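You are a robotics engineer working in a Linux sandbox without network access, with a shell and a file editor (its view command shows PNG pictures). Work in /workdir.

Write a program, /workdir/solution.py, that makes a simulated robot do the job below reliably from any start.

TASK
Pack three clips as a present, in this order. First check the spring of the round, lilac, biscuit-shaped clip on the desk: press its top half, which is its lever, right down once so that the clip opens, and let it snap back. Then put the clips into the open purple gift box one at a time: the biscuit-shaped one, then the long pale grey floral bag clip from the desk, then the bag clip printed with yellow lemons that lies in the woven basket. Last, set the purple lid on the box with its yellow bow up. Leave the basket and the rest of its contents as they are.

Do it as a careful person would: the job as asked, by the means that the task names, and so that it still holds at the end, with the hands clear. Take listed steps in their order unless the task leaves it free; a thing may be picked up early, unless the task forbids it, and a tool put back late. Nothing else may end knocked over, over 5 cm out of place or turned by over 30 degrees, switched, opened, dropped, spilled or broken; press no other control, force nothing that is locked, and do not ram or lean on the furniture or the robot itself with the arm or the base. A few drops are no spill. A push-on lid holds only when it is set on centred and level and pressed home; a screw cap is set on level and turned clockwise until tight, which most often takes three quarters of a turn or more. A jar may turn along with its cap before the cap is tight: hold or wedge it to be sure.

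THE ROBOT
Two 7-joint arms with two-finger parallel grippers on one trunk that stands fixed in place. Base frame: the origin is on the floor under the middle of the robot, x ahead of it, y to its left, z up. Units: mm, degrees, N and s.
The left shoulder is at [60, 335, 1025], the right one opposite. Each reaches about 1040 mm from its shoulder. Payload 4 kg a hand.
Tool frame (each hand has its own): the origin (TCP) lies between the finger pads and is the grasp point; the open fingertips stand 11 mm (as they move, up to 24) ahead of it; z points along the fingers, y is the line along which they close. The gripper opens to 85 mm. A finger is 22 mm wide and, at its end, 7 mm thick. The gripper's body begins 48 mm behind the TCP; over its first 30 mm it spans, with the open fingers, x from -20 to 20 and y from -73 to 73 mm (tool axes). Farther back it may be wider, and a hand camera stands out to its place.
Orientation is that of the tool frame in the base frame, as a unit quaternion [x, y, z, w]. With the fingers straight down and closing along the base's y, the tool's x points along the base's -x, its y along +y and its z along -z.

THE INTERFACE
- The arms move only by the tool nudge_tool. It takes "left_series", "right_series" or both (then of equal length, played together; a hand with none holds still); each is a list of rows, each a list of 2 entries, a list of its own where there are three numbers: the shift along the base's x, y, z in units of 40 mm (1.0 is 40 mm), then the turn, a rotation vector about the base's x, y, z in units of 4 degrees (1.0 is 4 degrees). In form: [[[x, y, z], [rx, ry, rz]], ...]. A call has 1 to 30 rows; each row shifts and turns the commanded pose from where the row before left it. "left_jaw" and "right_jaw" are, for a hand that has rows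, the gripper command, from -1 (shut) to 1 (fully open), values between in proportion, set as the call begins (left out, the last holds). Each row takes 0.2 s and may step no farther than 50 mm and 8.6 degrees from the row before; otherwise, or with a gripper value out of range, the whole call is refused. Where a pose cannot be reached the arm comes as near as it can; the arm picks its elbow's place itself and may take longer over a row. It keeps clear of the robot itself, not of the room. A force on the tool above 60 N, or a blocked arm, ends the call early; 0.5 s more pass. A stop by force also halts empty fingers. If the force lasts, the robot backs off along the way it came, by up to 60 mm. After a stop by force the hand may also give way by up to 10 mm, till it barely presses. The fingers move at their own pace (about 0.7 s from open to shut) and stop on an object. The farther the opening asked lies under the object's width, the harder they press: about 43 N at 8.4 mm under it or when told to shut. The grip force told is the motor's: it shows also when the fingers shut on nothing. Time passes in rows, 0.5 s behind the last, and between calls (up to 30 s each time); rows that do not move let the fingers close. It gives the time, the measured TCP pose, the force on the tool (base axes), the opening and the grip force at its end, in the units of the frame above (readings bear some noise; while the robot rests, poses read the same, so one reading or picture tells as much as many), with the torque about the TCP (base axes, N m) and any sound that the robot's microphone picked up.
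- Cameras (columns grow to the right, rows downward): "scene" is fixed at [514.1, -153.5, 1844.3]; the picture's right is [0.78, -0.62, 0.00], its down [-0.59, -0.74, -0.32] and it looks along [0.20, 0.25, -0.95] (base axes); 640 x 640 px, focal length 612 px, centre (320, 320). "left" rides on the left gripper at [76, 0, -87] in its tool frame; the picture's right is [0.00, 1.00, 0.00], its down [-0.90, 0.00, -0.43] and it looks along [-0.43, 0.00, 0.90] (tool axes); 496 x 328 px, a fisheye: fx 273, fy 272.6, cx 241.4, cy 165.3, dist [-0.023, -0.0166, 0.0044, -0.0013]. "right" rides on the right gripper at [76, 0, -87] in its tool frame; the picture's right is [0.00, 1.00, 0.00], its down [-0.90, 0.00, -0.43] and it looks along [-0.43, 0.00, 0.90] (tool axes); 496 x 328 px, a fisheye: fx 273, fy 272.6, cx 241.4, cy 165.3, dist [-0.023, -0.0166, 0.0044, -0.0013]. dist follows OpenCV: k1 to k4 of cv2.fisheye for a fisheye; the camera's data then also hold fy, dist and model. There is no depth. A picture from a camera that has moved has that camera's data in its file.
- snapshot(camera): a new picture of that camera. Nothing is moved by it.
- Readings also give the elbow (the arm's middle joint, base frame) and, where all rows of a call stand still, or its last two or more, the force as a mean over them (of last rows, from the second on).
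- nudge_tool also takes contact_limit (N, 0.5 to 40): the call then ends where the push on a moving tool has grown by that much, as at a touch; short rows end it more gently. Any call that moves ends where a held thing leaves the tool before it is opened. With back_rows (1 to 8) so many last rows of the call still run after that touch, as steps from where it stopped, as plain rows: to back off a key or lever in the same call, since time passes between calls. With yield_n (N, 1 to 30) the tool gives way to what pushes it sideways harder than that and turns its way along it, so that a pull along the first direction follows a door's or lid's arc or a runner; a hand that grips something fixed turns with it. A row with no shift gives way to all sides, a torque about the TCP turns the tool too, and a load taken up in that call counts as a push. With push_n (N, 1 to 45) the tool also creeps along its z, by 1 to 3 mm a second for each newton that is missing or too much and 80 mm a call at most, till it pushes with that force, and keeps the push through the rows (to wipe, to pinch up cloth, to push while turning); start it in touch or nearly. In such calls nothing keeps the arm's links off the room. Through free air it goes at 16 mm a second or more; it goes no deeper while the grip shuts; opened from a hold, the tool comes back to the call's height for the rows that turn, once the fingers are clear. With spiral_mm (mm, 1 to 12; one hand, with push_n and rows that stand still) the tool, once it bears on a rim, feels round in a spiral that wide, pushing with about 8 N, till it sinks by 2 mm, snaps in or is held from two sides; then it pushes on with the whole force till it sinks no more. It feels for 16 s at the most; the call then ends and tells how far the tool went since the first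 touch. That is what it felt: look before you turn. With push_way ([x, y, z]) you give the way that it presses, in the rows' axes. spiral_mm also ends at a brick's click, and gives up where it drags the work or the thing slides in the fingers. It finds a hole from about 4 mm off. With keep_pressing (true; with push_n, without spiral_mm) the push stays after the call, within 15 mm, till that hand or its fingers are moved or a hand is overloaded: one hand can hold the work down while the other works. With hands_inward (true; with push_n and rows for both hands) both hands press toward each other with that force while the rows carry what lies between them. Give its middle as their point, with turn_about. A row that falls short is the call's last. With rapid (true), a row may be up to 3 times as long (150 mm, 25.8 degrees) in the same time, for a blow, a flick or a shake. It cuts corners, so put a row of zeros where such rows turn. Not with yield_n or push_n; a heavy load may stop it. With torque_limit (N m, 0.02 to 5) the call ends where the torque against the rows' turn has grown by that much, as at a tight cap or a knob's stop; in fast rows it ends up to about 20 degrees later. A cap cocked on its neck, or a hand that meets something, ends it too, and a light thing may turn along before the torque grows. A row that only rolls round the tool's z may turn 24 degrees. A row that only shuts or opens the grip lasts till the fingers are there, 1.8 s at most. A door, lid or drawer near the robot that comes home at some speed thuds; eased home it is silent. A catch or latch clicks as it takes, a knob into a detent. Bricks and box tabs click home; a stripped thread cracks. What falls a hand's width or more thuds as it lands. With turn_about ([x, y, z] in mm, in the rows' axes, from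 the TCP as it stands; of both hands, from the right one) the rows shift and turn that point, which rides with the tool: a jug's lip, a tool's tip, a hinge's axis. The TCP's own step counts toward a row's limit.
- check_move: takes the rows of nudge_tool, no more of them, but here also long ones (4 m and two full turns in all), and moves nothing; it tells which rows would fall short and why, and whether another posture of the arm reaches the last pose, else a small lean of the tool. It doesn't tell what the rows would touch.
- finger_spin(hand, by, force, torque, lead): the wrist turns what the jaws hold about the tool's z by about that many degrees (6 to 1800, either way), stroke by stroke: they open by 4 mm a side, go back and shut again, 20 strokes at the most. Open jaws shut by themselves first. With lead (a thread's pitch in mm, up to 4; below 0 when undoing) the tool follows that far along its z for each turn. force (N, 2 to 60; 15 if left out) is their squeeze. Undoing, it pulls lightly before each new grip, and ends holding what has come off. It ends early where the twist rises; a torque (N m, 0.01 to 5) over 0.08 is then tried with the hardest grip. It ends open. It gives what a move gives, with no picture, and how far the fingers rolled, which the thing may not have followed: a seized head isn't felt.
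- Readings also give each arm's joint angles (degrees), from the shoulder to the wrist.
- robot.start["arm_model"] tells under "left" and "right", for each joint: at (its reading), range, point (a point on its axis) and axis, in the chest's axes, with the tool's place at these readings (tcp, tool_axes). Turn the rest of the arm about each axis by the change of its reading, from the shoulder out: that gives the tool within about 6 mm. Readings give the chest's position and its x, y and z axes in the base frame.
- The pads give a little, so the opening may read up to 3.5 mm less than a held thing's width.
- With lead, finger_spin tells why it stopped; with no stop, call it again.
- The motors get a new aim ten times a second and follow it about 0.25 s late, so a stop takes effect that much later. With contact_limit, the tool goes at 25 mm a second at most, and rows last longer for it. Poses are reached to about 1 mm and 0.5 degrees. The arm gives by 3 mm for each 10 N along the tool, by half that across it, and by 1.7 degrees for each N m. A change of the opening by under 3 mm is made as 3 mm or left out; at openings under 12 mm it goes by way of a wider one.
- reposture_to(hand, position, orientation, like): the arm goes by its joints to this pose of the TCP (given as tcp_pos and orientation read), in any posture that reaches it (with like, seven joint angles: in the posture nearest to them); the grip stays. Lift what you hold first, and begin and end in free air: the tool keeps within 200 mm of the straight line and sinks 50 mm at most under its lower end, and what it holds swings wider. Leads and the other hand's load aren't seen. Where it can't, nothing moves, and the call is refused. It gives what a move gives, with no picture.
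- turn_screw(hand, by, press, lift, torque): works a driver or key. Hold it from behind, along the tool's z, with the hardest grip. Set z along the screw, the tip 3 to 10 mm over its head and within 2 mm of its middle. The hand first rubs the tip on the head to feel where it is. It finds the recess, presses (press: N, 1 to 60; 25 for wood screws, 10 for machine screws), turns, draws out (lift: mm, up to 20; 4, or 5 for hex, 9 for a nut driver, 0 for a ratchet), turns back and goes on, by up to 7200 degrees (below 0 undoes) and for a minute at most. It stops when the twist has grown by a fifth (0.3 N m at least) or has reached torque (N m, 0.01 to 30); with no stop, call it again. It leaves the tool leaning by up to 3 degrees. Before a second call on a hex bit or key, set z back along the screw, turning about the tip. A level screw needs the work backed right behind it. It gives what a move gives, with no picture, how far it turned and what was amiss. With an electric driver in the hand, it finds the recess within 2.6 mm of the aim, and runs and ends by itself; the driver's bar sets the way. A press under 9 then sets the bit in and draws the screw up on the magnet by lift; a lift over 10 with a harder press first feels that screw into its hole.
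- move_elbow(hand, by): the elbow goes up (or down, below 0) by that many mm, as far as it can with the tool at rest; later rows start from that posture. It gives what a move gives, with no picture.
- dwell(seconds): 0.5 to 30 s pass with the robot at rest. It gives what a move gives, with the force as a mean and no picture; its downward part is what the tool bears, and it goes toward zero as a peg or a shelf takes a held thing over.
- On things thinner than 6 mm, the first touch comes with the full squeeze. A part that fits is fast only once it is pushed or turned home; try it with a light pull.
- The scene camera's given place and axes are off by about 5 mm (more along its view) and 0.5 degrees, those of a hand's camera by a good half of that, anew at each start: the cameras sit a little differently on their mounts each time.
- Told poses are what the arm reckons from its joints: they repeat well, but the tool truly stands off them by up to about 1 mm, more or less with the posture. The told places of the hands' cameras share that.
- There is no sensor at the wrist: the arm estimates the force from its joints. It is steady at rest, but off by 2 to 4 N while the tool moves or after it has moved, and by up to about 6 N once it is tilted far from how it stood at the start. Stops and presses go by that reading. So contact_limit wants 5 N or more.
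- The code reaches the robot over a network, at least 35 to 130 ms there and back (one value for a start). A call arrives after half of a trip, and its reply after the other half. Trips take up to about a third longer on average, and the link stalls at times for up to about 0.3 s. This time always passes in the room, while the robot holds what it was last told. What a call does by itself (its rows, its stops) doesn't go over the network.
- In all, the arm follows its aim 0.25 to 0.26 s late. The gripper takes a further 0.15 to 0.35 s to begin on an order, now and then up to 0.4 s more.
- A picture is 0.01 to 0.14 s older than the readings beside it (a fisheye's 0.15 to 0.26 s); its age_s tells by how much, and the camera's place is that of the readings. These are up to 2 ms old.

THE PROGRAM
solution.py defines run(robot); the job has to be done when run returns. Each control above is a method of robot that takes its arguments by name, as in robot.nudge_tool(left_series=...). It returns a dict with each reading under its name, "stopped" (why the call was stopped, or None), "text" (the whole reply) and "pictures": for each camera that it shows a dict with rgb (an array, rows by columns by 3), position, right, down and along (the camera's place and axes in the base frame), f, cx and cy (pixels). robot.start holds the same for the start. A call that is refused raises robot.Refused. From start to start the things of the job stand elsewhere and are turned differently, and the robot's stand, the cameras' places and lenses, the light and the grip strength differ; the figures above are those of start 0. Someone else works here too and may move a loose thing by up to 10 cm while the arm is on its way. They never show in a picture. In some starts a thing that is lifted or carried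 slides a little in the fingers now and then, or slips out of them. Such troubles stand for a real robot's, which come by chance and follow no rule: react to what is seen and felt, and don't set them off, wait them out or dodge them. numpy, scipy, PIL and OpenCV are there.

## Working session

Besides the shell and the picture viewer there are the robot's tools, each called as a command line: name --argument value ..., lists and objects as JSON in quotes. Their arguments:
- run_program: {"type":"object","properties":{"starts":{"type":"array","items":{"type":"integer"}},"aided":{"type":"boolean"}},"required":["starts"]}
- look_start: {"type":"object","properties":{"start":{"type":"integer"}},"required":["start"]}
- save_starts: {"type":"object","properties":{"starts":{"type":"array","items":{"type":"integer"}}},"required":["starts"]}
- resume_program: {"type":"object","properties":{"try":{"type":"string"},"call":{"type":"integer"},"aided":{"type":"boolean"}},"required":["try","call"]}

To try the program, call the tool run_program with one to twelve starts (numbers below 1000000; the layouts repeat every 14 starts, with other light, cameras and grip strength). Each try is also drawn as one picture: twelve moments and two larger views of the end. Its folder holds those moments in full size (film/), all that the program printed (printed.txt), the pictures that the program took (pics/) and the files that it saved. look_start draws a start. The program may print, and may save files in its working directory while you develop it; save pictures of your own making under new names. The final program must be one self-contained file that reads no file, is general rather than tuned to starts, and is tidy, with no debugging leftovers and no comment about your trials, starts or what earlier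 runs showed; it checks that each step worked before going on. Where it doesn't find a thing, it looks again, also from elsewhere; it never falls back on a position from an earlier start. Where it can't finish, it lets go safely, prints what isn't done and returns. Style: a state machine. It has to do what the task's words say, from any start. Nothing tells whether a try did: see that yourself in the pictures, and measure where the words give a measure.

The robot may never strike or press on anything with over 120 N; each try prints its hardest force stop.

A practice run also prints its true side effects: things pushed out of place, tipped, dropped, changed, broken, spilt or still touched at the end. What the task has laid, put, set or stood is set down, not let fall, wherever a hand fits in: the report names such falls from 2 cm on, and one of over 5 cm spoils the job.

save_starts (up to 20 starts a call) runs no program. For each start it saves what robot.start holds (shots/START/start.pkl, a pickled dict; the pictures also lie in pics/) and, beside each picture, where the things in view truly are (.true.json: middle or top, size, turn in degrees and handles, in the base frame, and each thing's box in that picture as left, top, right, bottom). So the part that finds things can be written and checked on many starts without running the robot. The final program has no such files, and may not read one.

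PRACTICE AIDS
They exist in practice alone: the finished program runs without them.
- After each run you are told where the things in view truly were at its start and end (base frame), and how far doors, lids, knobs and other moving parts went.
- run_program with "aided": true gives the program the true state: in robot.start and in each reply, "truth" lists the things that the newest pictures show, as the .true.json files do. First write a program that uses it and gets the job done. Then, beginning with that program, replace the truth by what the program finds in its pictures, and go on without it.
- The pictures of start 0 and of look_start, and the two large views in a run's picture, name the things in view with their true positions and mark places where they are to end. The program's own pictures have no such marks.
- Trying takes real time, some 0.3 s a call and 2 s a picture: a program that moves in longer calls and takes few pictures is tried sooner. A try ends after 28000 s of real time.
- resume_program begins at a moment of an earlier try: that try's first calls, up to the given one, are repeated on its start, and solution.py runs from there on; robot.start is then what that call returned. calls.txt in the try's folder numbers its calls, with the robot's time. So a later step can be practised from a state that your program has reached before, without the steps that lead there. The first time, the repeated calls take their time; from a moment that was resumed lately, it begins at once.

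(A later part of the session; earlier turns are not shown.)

View /workdir/tmp/b2.png

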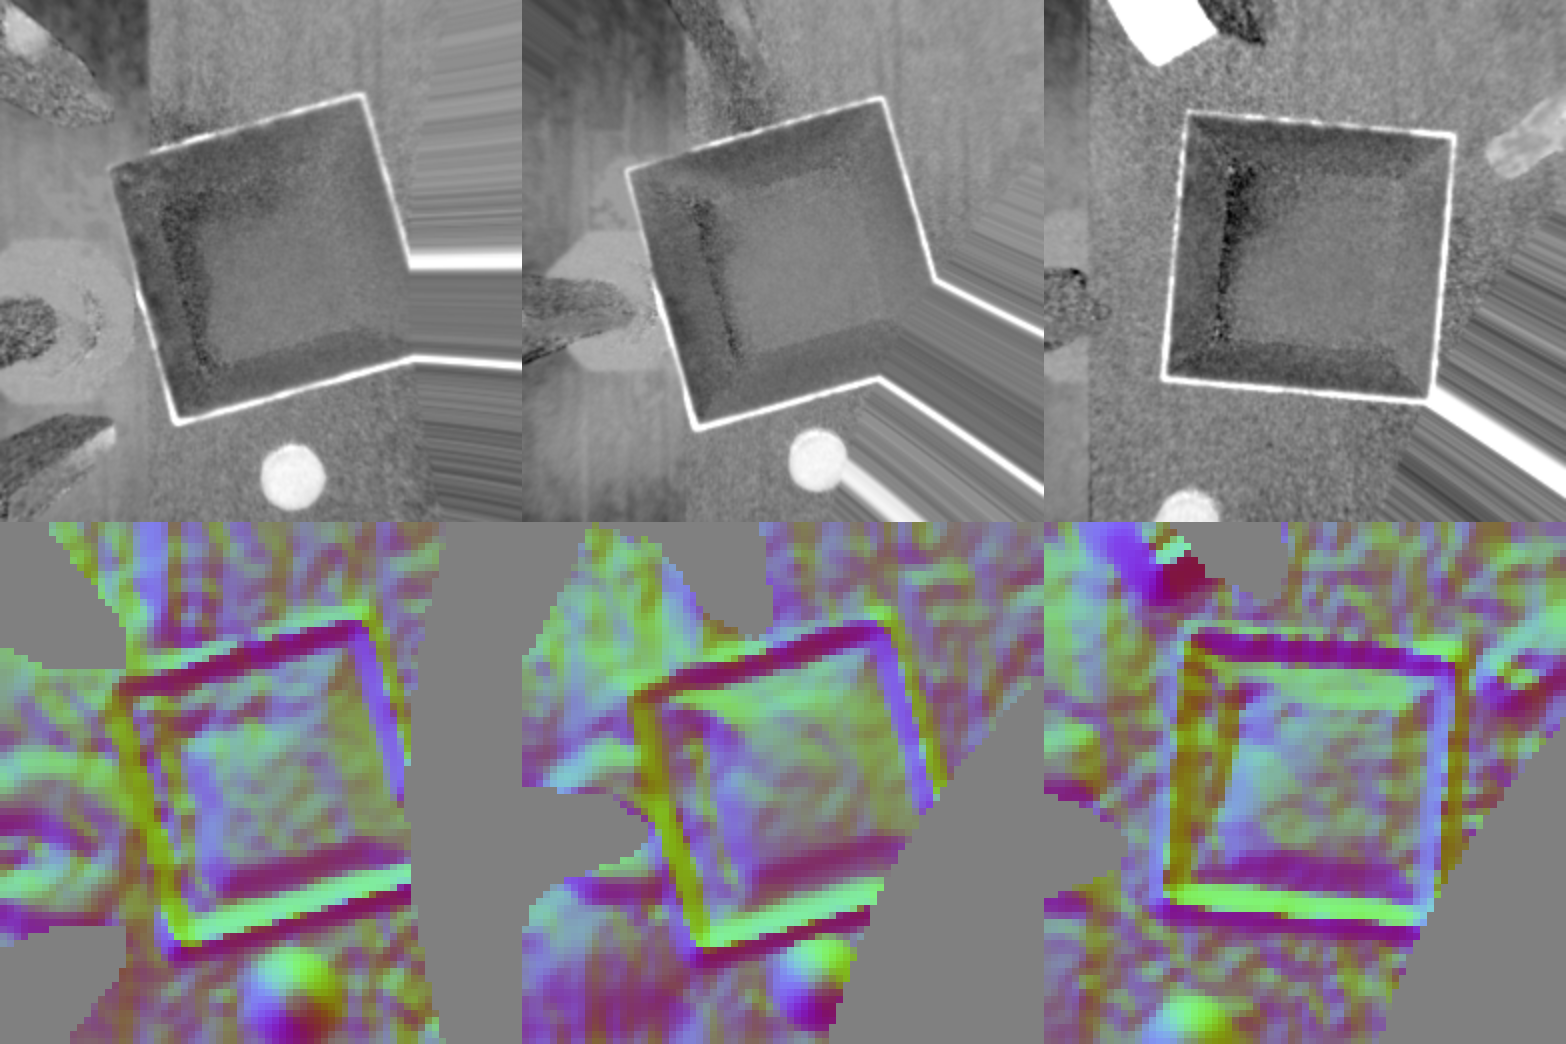

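```bash
cd /workdir && wc -l src/*.py && cat src/a_head.py src/b_geom.py src/c_plan.py
```

```text
   56 src/a_head.py
  238 src/b_geom.py
  223 src/c_plan.py
  163 src/d_arms.py
  359 src/e_vision.py
  196 src/f_eyes.py
  327 src/g_job.py
 1562 total
"""Pack three clips as a present.

A state machine presses the biscuit clip's lever once, lays the three clips in the gift box and
sets the lid on. The scene camera finds things roughly; the hand cameras, calibrated on the way,
measure them before every grasp and after every step. After a setback, such as a thing that
has been moved or has slipped, the thing is looked for again and the step is repeated.

Units are mm, degrees and N; places are in the base frame unless a name says otherwise.
"""
import math
from dataclasses import dataclass, replace
from enum import Enum, auto

import cv2
import numpy as np
from scipy.spatial.transform import Rotation

# The room and the things of the job.
DESK_Z = 760.0
WORK_AREA = ((400.0, 950.0), (-660.0, 480.0))
BASKET_AREA = ((400.0, 1150.0), (-660.0, 480.0))
CLEAR_Z, TRAVEL_Z, LID_TRAVEL_Z = DESK_Z + 115, DESK_Z + 155, DESK_Z + 190
BOX_HALF, BOX_INNER, BOX_HEIGHT, BOX_FLOOR = 65.0, 63.0, 96.5, 4.0
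LID_HALF, LID_HEIGHT, LID_SEAT, RIBBON_HALF = 69.0, 30.0, 68.5, 9.0
BOW_TOP, BOW_SKEW, KNOT_WIDTH = 52.0, 5.0, 17.0
BISCUIT_RADIUS, LEVER_RESTING, LEVER_DOWN = 20.5, 10.5, 9.5
BASKET_RIM, BASKET_FLOOR = 72.0, 9.0
# The basket's outline, as (bearing, radius).
BASKET_SIDE = np.array([(0, 215), (75, 224), (90, 213), (120, 208), (135, 203), (160, 214), (180, 216),
                        (200, 209), (215, 192), (240, 197), (260, 201), (290, 196), (360, 215)])
# Half of a bag clip's outline, as (along, across) from the jaw end to the ring end.
CLIP_SIDE = np.array([(-37.5, 0), (-37.2, 7), (-36, 11.5), (-33, 13.3), (-27, 13.5), (-18, 13),
                      (-9, 12.7), (-1, 13.6), (7, 15.5), (14, 16.8), (21, 17), (27, 15.4),
                      (32, 12), (35.7, 7), (37.5, 0)])
BISCUIT, GREY, LEMON = 'biscuit clip', 'grey floral clip', 'lemon clip'
BOX, LID, BASKET, LEVER = 'gift box', 'lid', 'basket', 'lever'
CLIPS = (BISCUIT, GREY, LEMON)
# Half length, half width and height; a lid's height is that of its flat top.
SIZE = {BISCUIT: (BISCUIT_RADIUS, BISCUIT_RADIUS, 15.0), GREY: (37.5, 17.0, 21.0),
        LEMON: (37.5, 17.0, 21.0), BOX: (BOX_HALF, BOX_HALF, BOX_HEIGHT),
        LID: (LID_HALF, LID_HALF, LID_HEIGHT)}

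# The robot.
HANDS = ('left', 'right')
SHOULDER = {'left': np.array([60.0, 335, 1025]), 'right': np.array([60.0, -335, 1025])}
PARKING = {'left': np.array([400.0, 419, 1030]), 'right': np.array([400.0, -419, 1030])}
OTHER = {'left': 'right', 'right': 'left'}
UPPER_ARM, FOREARM, HAND_LENGTH, WRIST_REACH = 420.8, 314.4, 309.5, 728.0
PARKED_JOINTS = [-14.0, 8.0, 0.0, 102.0, 0.0, 71.0, 14.0]
FULL_GAP, FINGER_THICK, FINGER_HALF = 85.0, 7.5, 11.0
CAMERA_AT = np.array([76.4, 0.0, -86.7])
CAMERA_AXES = np.array([[0, -0.9026, -0.4305], [1, 0, 0], [0, -0.4305, 0.9026]])
ROW_MM, ROW_DEGREES, ROWS_PER_CALL, TOUCH = 45.0, 8.0, 30, 8.0
NEAR = 30.0     # height over a grasp from which the last picture is taken
UP = np.array([0.0, 0.0, 1.0])


# ---------------------------------------------------------------- geometry

def turn(vector):
    """Rotation matrices of rotation vectors given in degrees."""
    vector = np.asarray(vector, float)
    matrices = Rotation.from_rotvec(vector.reshape(-1, 3), degrees=True).as_matrix()
    return matrices.reshape(vector.shape + (3,))


def turn_z(angle):
    return turn(np.multiply.outer(angle, UP))


def rotation_vector(matrix):
    return Rotation.from_matrix(matrix).as_rotvec(degrees=True)


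def wrap(angle, period=360.0):
    return (angle + period / 2) % period - period / 2


def bearing(vector):
    return np.degrees(np.arctan2(vector[..., 1], vector[..., 0]))


def direction(angle):
    angle = np.radians(angle)
    return np.stack([np.cos(angle), np.sin(angle), 0 * angle], -1)


def grid(*axes):
    """Every combination of the axes' values, as one flat array for each axis."""
    return [a.ravel() for a in np.meshgrid(*[np.asarray(a, float) for a in axes], indexing='ij')]


@dataclass(frozen=True, eq=False)
class Pose:
    """A frame: its origin and its axes, as columns. Both may be stacks."""
    at: np.ndarray
    axes: np.ndarray

    @staticmethod
    def flat(x, y, z, yaw):
        return Pose(np.array([x, y, z], float), turn_z(float(yaw)))

    @property
    def yaw(self):
        return float(bearing(self.axes[:, 0]))

    @property
    def tilt(self):
        return math.degrees(math.acos(min(1.0, self.axes[2, 2])))

    def __matmul__(self, other):
        return Pose(self.at + (self.axes @ other.at[..., None])[..., 0], self.axes @ other.axes)

    def __getitem__(self, index):
        return Pose(self.at[index], self.axes[index])

    def inverse(self):
        back = np.swapaxes(self.axes, -1, -2)
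        return Pose(-(back @ self.at[..., None])[..., 0], back)

    def apply(self, points):
        return np.asarray(points, float) @ np.swapaxes(self.axes, -1, -2) + self.at[..., None, :]

    def local(self, points):
        return (np.asarray(points, float) - self.at) @ self.axes

    def shifted(self, by):
        return Pose(self.at + by, self.axes)

    def at_height(self, z):
        return self.shifted(UP * (z - self.at[2]))

    def level(self):
        return Pose.flat(*self.at, self.yaw)

    def nudged(self, step):
        """Moved by step[:3] and turned by step[3:], both along its own axes."""
        return self @ Pose(np.asarray(step[:3], float), turn(step[3:]))

    def distance(self, other):
        return float(np.linalg.norm((self.at - other.at)[:2]))


def turned_like(pose, model, symmetry):
    """Of the poses that look the same, the one that is turned most like a model."""
    return pose.nudged([0, 0, 0, 0, 0, symmetry * round((model.yaw - pose.yaw) / symmetry)])


def tool_axes(heading, pitch=0.0, roll=0.0):
    """Fingers down with the camera on the side of `heading`; pitch swings the tips that way."""
    heading, pitch, roll = np.broadcast_arrays(heading, pitch, roll)
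    return (turn_z(heading) @ turn(np.multiply.outer(roll, [1, 0, 0]))
            @ turn(np.multiply.outer(pitch, [0, -1, 0])) @ np.diag([1.0, -1.0, -1.0]))


def split_lean(axes):
    """A tool orientation as its heading and the rotation vector that leans it off the vertical."""
    axis = np.cross(-UP, axes[..., 2])
    size = np.linalg.norm(axis, axis=-1, keepdims=True)
    lean = axis / (size + 1e-12) * np.degrees(np.arctan2(size, -axes[..., 2, 2:]))
    return bearing((turn(-lean) @ axes)[..., 0]), lean


def wrist_offset(hand, tool):
    return tool.at - HAND_LENGTH * tool.axes[..., 2] - SHOULDER[hand]


def in_reach(hand, tool):
    """Whether the arm, elbow up, takes these poses clear of its limits and of the parked hand."""
    wrist = wrist_offset(hand, tool)
    apart = np.minimum(*(np.linalg.norm((point - PARKING[OTHER[hand]])[..., :2], axis=-1)
                         for point in (tool.at, wrist + SHOULDER[hand])))
    span = np.linalg.norm(wrist, axis=-1, keepdims=True)
    out = wrist / span
    up = UP - out[..., 2:] * out
    up /= np.linalg.norm(up, axis=-1, keepdims=True)
    along = (UPPER_ARM ** 2 + span ** 2 - FOREARM ** 2) / (2 * span)
    elbow = along * out + np.sqrt(np.maximum(UPPER_ARM ** 2 - along ** 2, 0)) * up
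    forearm = ((wrist - elbow)[..., None, :] @ tool.axes)[..., 0, :] / FOREARM
    bend = np.degrees(np.arccos(np.clip(forearm[..., 2], -1, 1)))
    outward = (tool.axes[..., 2] * np.cross(np.cross(UP, out), wrist - elbow)).sum(-1) > 0
    swing = wrap(split_lean(tool.axes)[0] - bearing(wrist))
    return ((span[..., 0] <= WRIST_REACH) & (span[..., 0] > 330) & outward & (bend > 24)
            & (bend < 108) & (np.abs(bearing(forearm)) < 150) & (np.abs(swing) < 150)
            & (apart > 240))


def lean_into_reach(hand, tool):
    """The same pose, leaned outward as far as the arm's length demands."""
    axis = np.cross(direction(bearing(tool.at - SHOULDER[hand])), UP)
    leaned = Pose(tool.at, turn(np.outer(np.arange(0, 60, 0.25), axis)) @ tool.axes)
    span = np.linalg.norm(wrist_offset(hand, leaned), axis=-1)
    return Pose(tool.at, leaned.axes[np.argmin(np.maximum(span, WRIST_REACH + 0.5))])


def fingertip(gap):
    """How far the fingertips stand ahead of the TCP at an opening."""
    return math.sqrt(57.5 ** 2 - (37 - (FULL_GAP - gap) / 2) ** 2) - 33


def gripper_hull(gap):
    """Points on the outside of the hand, in the tool frame; the first eight are the tips."""
    half, tip = gap / 2, fingertip(gap)
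    outer = half + FINGER_THICK
    knuckle = np.array([14, half + 30, tip - 46])
    crank = np.array([14, 63 + gap * 0.1, -66 - gap * 0.3])
    quarter = [(FINGER_HALF, half, tip), (FINGER_HALF, outer, tip), (FINGER_HALF, outer, tip - 16),
               (FINGER_HALF, outer + 3, tip - 32), (14, half + 23, tip - 39),
               (20, half + 13, tip - 42), *np.linspace(knuckle, crank, 6), (20, 40, -60),
               (20, 40, -85)]
    points = [(a * x, b * y, z) for x, y, z in quarter for a in (1, -1) for b in (1, -1)]
    for side in (1, -1):
        points += [(x, 17 * side, z) for x, z in ((-55, -85), (-55, -103), (-55, -121))]
        points += [(x, 14 * side, z) for x, z in ((66, -94), (88, -84), (101, -107))]
        points += [(x, 46 * side, -141) for x in (45, 83)]
    for z, radius in ((-105, 39), (-130, 40), (-160, 42), (-200, 44)):
        points += list(radius * direction(np.arange(0, 360, 45.0)) + z * UP)
    return np.array(points, float)


def clip_half_width(along):
    return np.interp(along, CLIP_SIDE[:, 0], CLIP_SIDE[:, 1], left=-99, right=-99)


def clip_top(name, along):
    """Height of a lying clip's back; the lever rises toward the clip's +x."""
    return 11.5 + 0.14 * along if name == BISCUIT else 13.0 + 0.2 * along


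def clip_underside(name):
    if name == BISCUIT:
        return np.vstack([BISCUIT_RADIUS * direction(np.arange(0, 360, 30.0)), np.zeros(3)])
    side = CLIP_SIDE[[2, 5, 7, 9, 11, 13]]
    flat = np.vstack([side, side * [1, -1], side[[0, 1, 2, 5]] * [1, 0]])
    return np.c_[flat, np.zeros(len(flat))]


def height_over(name, pose, points, margin):
    """Height of a lying clip's back under the points, or -inf where they pass beside it."""
    local = pose.local(points)
    if name == BISCUIT:
        over = np.hypot(local[..., 0], local[..., 1]) < BISCUIT_RADIUS + margin
    else:
        along = local[..., 0] * 37 / (37.5 + margin)
        over = np.abs(local[..., 1]) < clip_half_width(along) + margin
    return np.where(over, pose.at[2] + clip_top(name, local[..., 0]), -np.inf)


def basket_radius(angle):
    return np.interp(angle % 360, *BASKET_SIDE.T)


def above_and_beside(beside, above):
    """Distance to an upright obstacle from the distances to its side and to its top."""
    return np.where((beside > 0) & (above > 0), np.hypot(beside, above), np.maximum(beside, above))


def clearance(points, name, pose):
    """Distance from the points to a thing that stands on the desk; below 0 inside it."""
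    local = pose.local(points)
    x, y, z = local[..., 0], local[..., 1], local[..., 2]
    if name == BASKET:
        outside = np.hypot(x, y) - basket_radius(bearing(local))
        thickness = 23 + 0.3 * np.maximum(55 - z, 0)
        wall = above_and_beside(np.maximum(outside, -outside - thickness), z - BASKET_RIM)
        # Notebooks lean against the wall in the basket's far half.
        notebooks = np.maximum(np.maximum(outside - 30, 10 - x), (z - BASKET_RIM - 1.5 * x) / 1.8)
        return np.minimum(wall, notebooks)
    if name == BISCUIT:
        return above_and_beside(np.hypot(x, y) - BISCUIT_RADIUS, z - 15)
    half_x, half_y, top = SIZE[name]
    beside = above_and_beside(np.abs(x) - half_x, np.abs(y) - half_y)
    return above_and_beside(beside, z - (BOW_TOP if name == LID else top))


def least_clearance(points, things):
    """For each set of points, the least distance to any of the things."""
    room = np.full(points.shape[:-2], 99.0)
    for name, pose in things.items():
        room = np.minimum(room, clearance(points, name, pose).min(-1))
    return room


def block(name):
    """Points on the edges of the block that holds a thing, in its own frame."""
    half_x, half_y, top = SIZE[name]
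    along, side, z = grid(np.linspace(-1, 1, 9), [-1, 1], [0, top])
    return np.vstack([np.c_[along * half_x, side * half_y, z], np.c_[side * half_x, along * half_y, z]])


def sight_cost(eyes, target, things):
    """A cost that grows as the things come between each eye and a target."""
    line = np.moveaxis(np.linspace(target + 10 * UP, eyes, 12), 0, -2)
    return np.maximum(16 - least_clearance(line, things), 0)

# ---------------------------------------------------------------- planning

# A pitched hand reaches toward the box's corners, which leaves room for the next clip.
BEST_PITCH = {BISCUIT: 30, GREY: 22, LEMON: 15, LID: 0}


@dataclass
class Grasp:
    hand: str
    tool: Pose      # where the fingers close
    width: float    # of the thing between the pads
    gap: float      # opening on the way down
    held: Pose      # the thing in the tool frame, once the pads have squared it up
    cost: float


@dataclass
class Placement:
    tool: Pose
    cost: float


def rest_on(tips, axes, floor):
    """TCP heights at which the lowest of the tips is at the floor's height."""
    return floor - (tips @ np.swapaxes(axes, -1, -2))[..., 2].min(-1)


def grasp_styles(name):
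    """Ways to take a thing: (place along it, hand's heading to it, twist, width, gap, cost)."""
    if name == LID:
        return [(0, heading + BOW_SKEW, 0, KNOT_WIDTH, 44, 0) for heading in (0, 180)]
    if name == BISCUIT:
        return [(0, heading + off, 0, 40, 54, abs(off) * 0.06)
                for heading in (0, 180) for off in range(-60, 61, 15)]
    spots = [(19, twist, 34, 0) for twist in (-22, -11, 0, 11, 22)]
    spots += [(along, twist, width, cost) for twist in (-11, 0, 11)
              for along, width, cost in ((6, 33, 1), (-10, 28, 3), (-24, 27, 7))]
    across = [(along, heading, twist, width, width + 10 + abs(twist) * 0.15, cost + abs(twist) * 0.2)
              for along, twist, width, cost in spots for heading in (0, 180)]
    return across + [(0, heading, 0, 75, FULL_GAP, 30) for heading in (90, -90)]


def plan_grasps(name, pose, others):
    """Reachable grasps of a thing that keep the hand off the others, the best first."""
    pitch, roll = grid(np.arange(-30, 41, 5), np.arange(-24, 25, 2))
    grasps = []
    for along, heading, twist, width, gap, style_cost in grasp_styles(name):
        axes = tool_axes(heading + twist, pitch, roll)
        tips = gripper_hull(width)[:8]
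        at = [along, 0, 0] - (fingertip(width) - (9 if name == LID else 4)) * axes[..., 2]
        at[:, 2] = rest_on(tips, axes, LID_HEIGHT + 2.5 if name == LID else 1.8)
        higher_tip = Pose(at, axes).apply(tips)[:, :4, 2].reshape(-1, 2, 2).min(1).max(1)
        top = BOW_TOP - 4 if name == LID else clip_top(name, -30 if width > 70 else along)
        overlap = top - higher_tip
        tool = pose @ Pose(at, axes)
        room = least_clearance(tool.apply(gripper_hull(gap + 1)), others)
        eyes = tool.apply(CAMERA_AT)[:, 0] + NEAR * UP
        cost = (style_cost + np.abs(roll) * 0.8 + np.abs(pitch - BEST_PITCH[name]) * 0.1
                + np.maximum(8 - overlap, 0) * 2 + np.maximum(12 - room, 0) ** 2 * 0.15
                + sight_cost(eyes, pose.at, others) * 0.2)
        for hand in HANDS:
            usable = in_reach(hand, tool) & (room > 3) & (overlap > 3.5)
            for value in np.unique(pitch[usable]):
                best = np.argmin(np.where(usable & (pitch == value), cost, np.inf))
                # The pads square a clip up, but hardly by its round end.
                yields = twist - (np.clip(twist, -13, 13) if along > 10 else 0)
                gripped = pose.nudged([along, 0, 0, 0, 0, yields]).nudged([-along, 0, 0, 0, 0, 0])
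                held = tool[best].inverse() @ gripped
                grasps.append(Grasp(hand, tool[best], width, gap, held, float(cost[best])))
    return sorted(grasps, key=lambda grasp: grasp.cost)


def levelled(held):
    """Tool axes at which a held thing lies level with its x along the base's."""
    return held.axes.T


def plan_stowing(name, hand, held, width, box, packed):
    """The pose inside the box from which a clip drops least and lies most to one side."""
    hull = gripper_hull(min(width + 7, FULL_GAP))
    tips = gripper_hull(width)[:8]
    underside = held.apply(clip_underside(name))
    square = -split_lean(levelled(held))[0] + box.yaw + 45
    quarter, off, tip, cant = grid([0, 90, 180, 270], [-8, 0, 8], [-14, -7, 0, 7, 14], [-8, 0, 8])
    heading = direction(box.yaw + 45 + quarter + off)
    sideways = np.cross(UP, heading)
    axes = (turn(cant[:, None] * heading - tip[:, None] * sideways)
            @ turn_z(square + quarter + off) @ levelled(held))
    forward, aside = grid(np.arange(-12, 13, 4), np.arange(-9, 10, 3))
    floor, rim = box.at[2] + BOX_FLOOR, box.at[2] + BOX_HEIGHT
    best = None
    for index, orientation in enumerate(axes):
        low = np.vstack([underside, tips, hull[:8]]) @ orientation.T
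        height = floor + 1.5 - low[:, 2].min()
        at_rim = orientation[:, 2] * (rim - height) / orientation[2, 2]
        at = box.at - at_rim + np.outer(forward, heading[index]) + np.outer(aside, sideways[index])
        at[:, 2] = height
        points = at[:, None] + low
        under = np.full(points.shape[:2], floor)
        for other, pose in packed.items():
            under = np.maximum(under, height_over(other, pose, points, 3.0) + 1)
        at[:, 2] += (under + 1.5 - points[..., 2]).max(1)
        tool = Pose(at, np.broadcast_to(orientation, (len(at), 3, 3)))
        local = box.local(tool.apply(np.vstack([hull, underside])))
        inside = BOX_INNER - np.abs(local[..., :2]).max(-1)
        room = above_and_beside(inside, local[..., 2] - BOX_HEIGHT).min(1)
        middle = (tool @ held).at
        stacked = (under[:, :len(underside)] > floor).mean(1)
        central = np.maximum(1 - np.linalg.norm(local[:, len(hull):, :2], axis=-1) / 60, 0)
        in_the_way = central @ clip_top(name, clip_underside(name)[:, 0]) / len(underside)
        cost = ((middle[:, 2] - floor) * 0.6 + np.maximum(middle[:, 2] - floor - 14, 0) * 2
                + stacked * 20 + np.maximum(9 - room, 0) ** 2 * 0.5
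                + in_the_way * (2.5 if len(packed) < 2 else 0))
        cost[~in_reach(hand, tool) | (room < 3)] = np.inf
        choice = np.argmin(cost)
        if cost[choice] < (best.cost if best else np.inf):
            best = Placement(tool[choice], float(cost[choice]))
    return best


def plan_capping(hand, held, box):
    """The tool pose that seats a held lid on the box."""
    seated = box.at + UP * LID_SEAT
    best = None
    for quarter in (0, 90, 180, 270):
        tool = Pose(seated, turn_z(box.yaw + quarter)) @ held.inverse()
        if in_reach(hand, tool) and in_reach(hand, tool.shifted(UP * (LID_HEIGHT + 8))):
            heading, lean = split_lean(tool.axes)
            swing = abs(wrap(heading - bearing(tool.at - SHOULDER[hand])))
            cost = swing * 0.02 + np.linalg.norm(lean) * 0.3
            if best is None or cost < best.cost:
                best = Placement(tool, float(cost))
    return best


def alike(one, other):
    return (np.linalg.norm(one.at - other.at) < 10
            and np.linalg.norm(rotation_vector(one.axes @ other.axes.T)) < 14)


def plan_transfer(name, pose, others, box, packed, failed):
    """The grasp that serves both picking a thing up and putting it in or on the box."""
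    grasps = plan_grasps(name, pose, others)
    grasps = [grasp for grasp in grasps
              if not any(alike(grasp.tool, tool) for tool in failed)] or grasps
    best, best_cost, tried = None, np.inf, set()
    for grasp in grasps:
        kind = (grasp.hand, *np.round(grasp.held.axes[2] * 8))
        if name != LID and (kind in tried or len(tried) >= 14):
            continue
        tried.add(kind)
        if name == LID:
            placement = plan_capping(grasp.hand, grasp.held, box)
        else:
            placement = plan_stowing(name, grasp.hand, grasp.held, grasp.width, box, packed)
        if placement and grasp.cost + placement.cost < best_cost:
            best, best_cost = grasp, grasp.cost + placement.cost
    return best or (grasps[0] if grasps else None)


def plan_setting_down(name, hand, held, spots, others):
    """The tool pose that lays a held thing on a free spot, as near to both arms as may be."""
    best = None
    for spot in spots:
        yaws = np.arange(0, 360, 15.0)
        lying = Pose(np.tile(spot.at, (len(yaws), 1)), turn_z(spot.yaw + yaws))
        tool = lying @ held.inverse()
        room = np.minimum(least_clearance(tool.apply(gripper_hull(60)), others),
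                          least_clearance(lying.apply(block(name)), others))
        cost = (max(np.linalg.norm(spot.at - shoulder) for shoulder in SHOULDER.values()) * 0.1
                + np.abs(wrap(yaws)) * 0.02 + np.maximum(40 - room, 0))
        cost[~in_reach(hand, tool) | (room < 10)] = np.inf
        choice = np.argmin(cost)
        if cost[choice] < (best.cost if best else np.inf):
            best = Placement(tool[choice], float(cost[choice]))
    return best


def plan_press(pose, others):
    """Hand and tool pose at which shut fingertips lie on the biscuit's lever when it is down."""
    heading, off, pitch, roll = grid([90, -90, 0, 180], [-20, 0, 20], np.arange(-20, 21, 4),
                                     np.arange(-20, 21, 4))
    axes = tool_axes(pose.yaw + heading + off, pitch, roll)
    tips = gripper_hull(0)[:8]
    reach_in = np.abs((tips - fingertip(0) * UP) @ np.swapaxes(axes, 1, 2) @ pose.axes[:, 0]).max(1)
    at = pose.at + np.outer(10.5 + reach_in, pose.axes[:, 0]) - fingertip(0) * axes[..., 2]
    at[:, 2] = pose.at[2] + LEVER_DOWN + fingertip(0) * -axes[:, 2, 2]
    tool = Pose(at, axes)
    room = least_clearance(tool.apply(gripper_hull(0)), others)
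    outward_lean = np.degrees(axes[..., 2] @ pose.axes[:, 0])
    cost = (np.hypot(pitch, roll) * 0.5 + np.maximum(outward_lean, 0) * 0.3 + np.abs(off) * 0.1
            + (heading % 180 == 0) * 3 + np.maximum(16 - room, 0) ** 2 * 0.15
            + sight_cost(tool.apply(CAMERA_AT)[:, 0], pose.at, others) * 0.4)
    costs = np.array([np.where(in_reach(hand, tool) & (room > 3), cost, np.inf) for hand in HANDS])
    hand, best = np.unravel_index(np.argmin(costs), costs.shape)
    return (HANDS[hand], tool[best]) if np.isfinite(costs.min()) else None


def plan_view(hand, now, eye, target, things, wanted_swing):
    """A tool pose, clear above all things, that puts the camera near `eye` facing `target`."""
    heading, pitch, roll, rise = grid(np.arange(0, 360, 15), np.arange(-30, 46, 7.5),
                                      np.arange(-30, 31, 10), [0, 25, 50])
    axes = tool_axes(heading, pitch, roll)
    eyes = eye + np.outer(rise, UP)
    tool = Pose(eyes - axes @ CAMERA_AT, axes)
    sight = ((target - eyes)[:, None] @ axes @ CAMERA_AXES)[:, 0]
    across = np.degrees(np.arctan2(sight[:, 0], sight[:, 2]))
    down = np.degrees(np.arctan2(sight[:, 1], sight[:, 2]))
    lowest = tool.at[:, 2] + (axes[:, 2] @ gripper_hull(FULL_GAP).T).min(1)
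    radial = bearing(tool.at - SHOULDER[hand])
    swing = wrap(heading - radial)
    cost = np.abs(across) * 0.6 + np.abs(down + 8) + rise * 0.4
    if wanted_swing is None:
        cost += np.abs(swing - wrap(split_lean(now.axes)[0] - radial)) * 0.06
    else:
        cost += np.abs(swing - wanted_swing) * 0.5
    usable = (in_reach(hand, tool) & (lowest > CLEAR_Z) & (np.abs(across) < 30)
              & (down > -24) & (down < 12))
    usable[usable] = least_clearance(tool[usable].apply(gripper_hull(FULL_GAP)), things) > 15
    best = np.argmin(np.where(usable, cost, np.inf))
    return tool[best] if usable[best] else None
```

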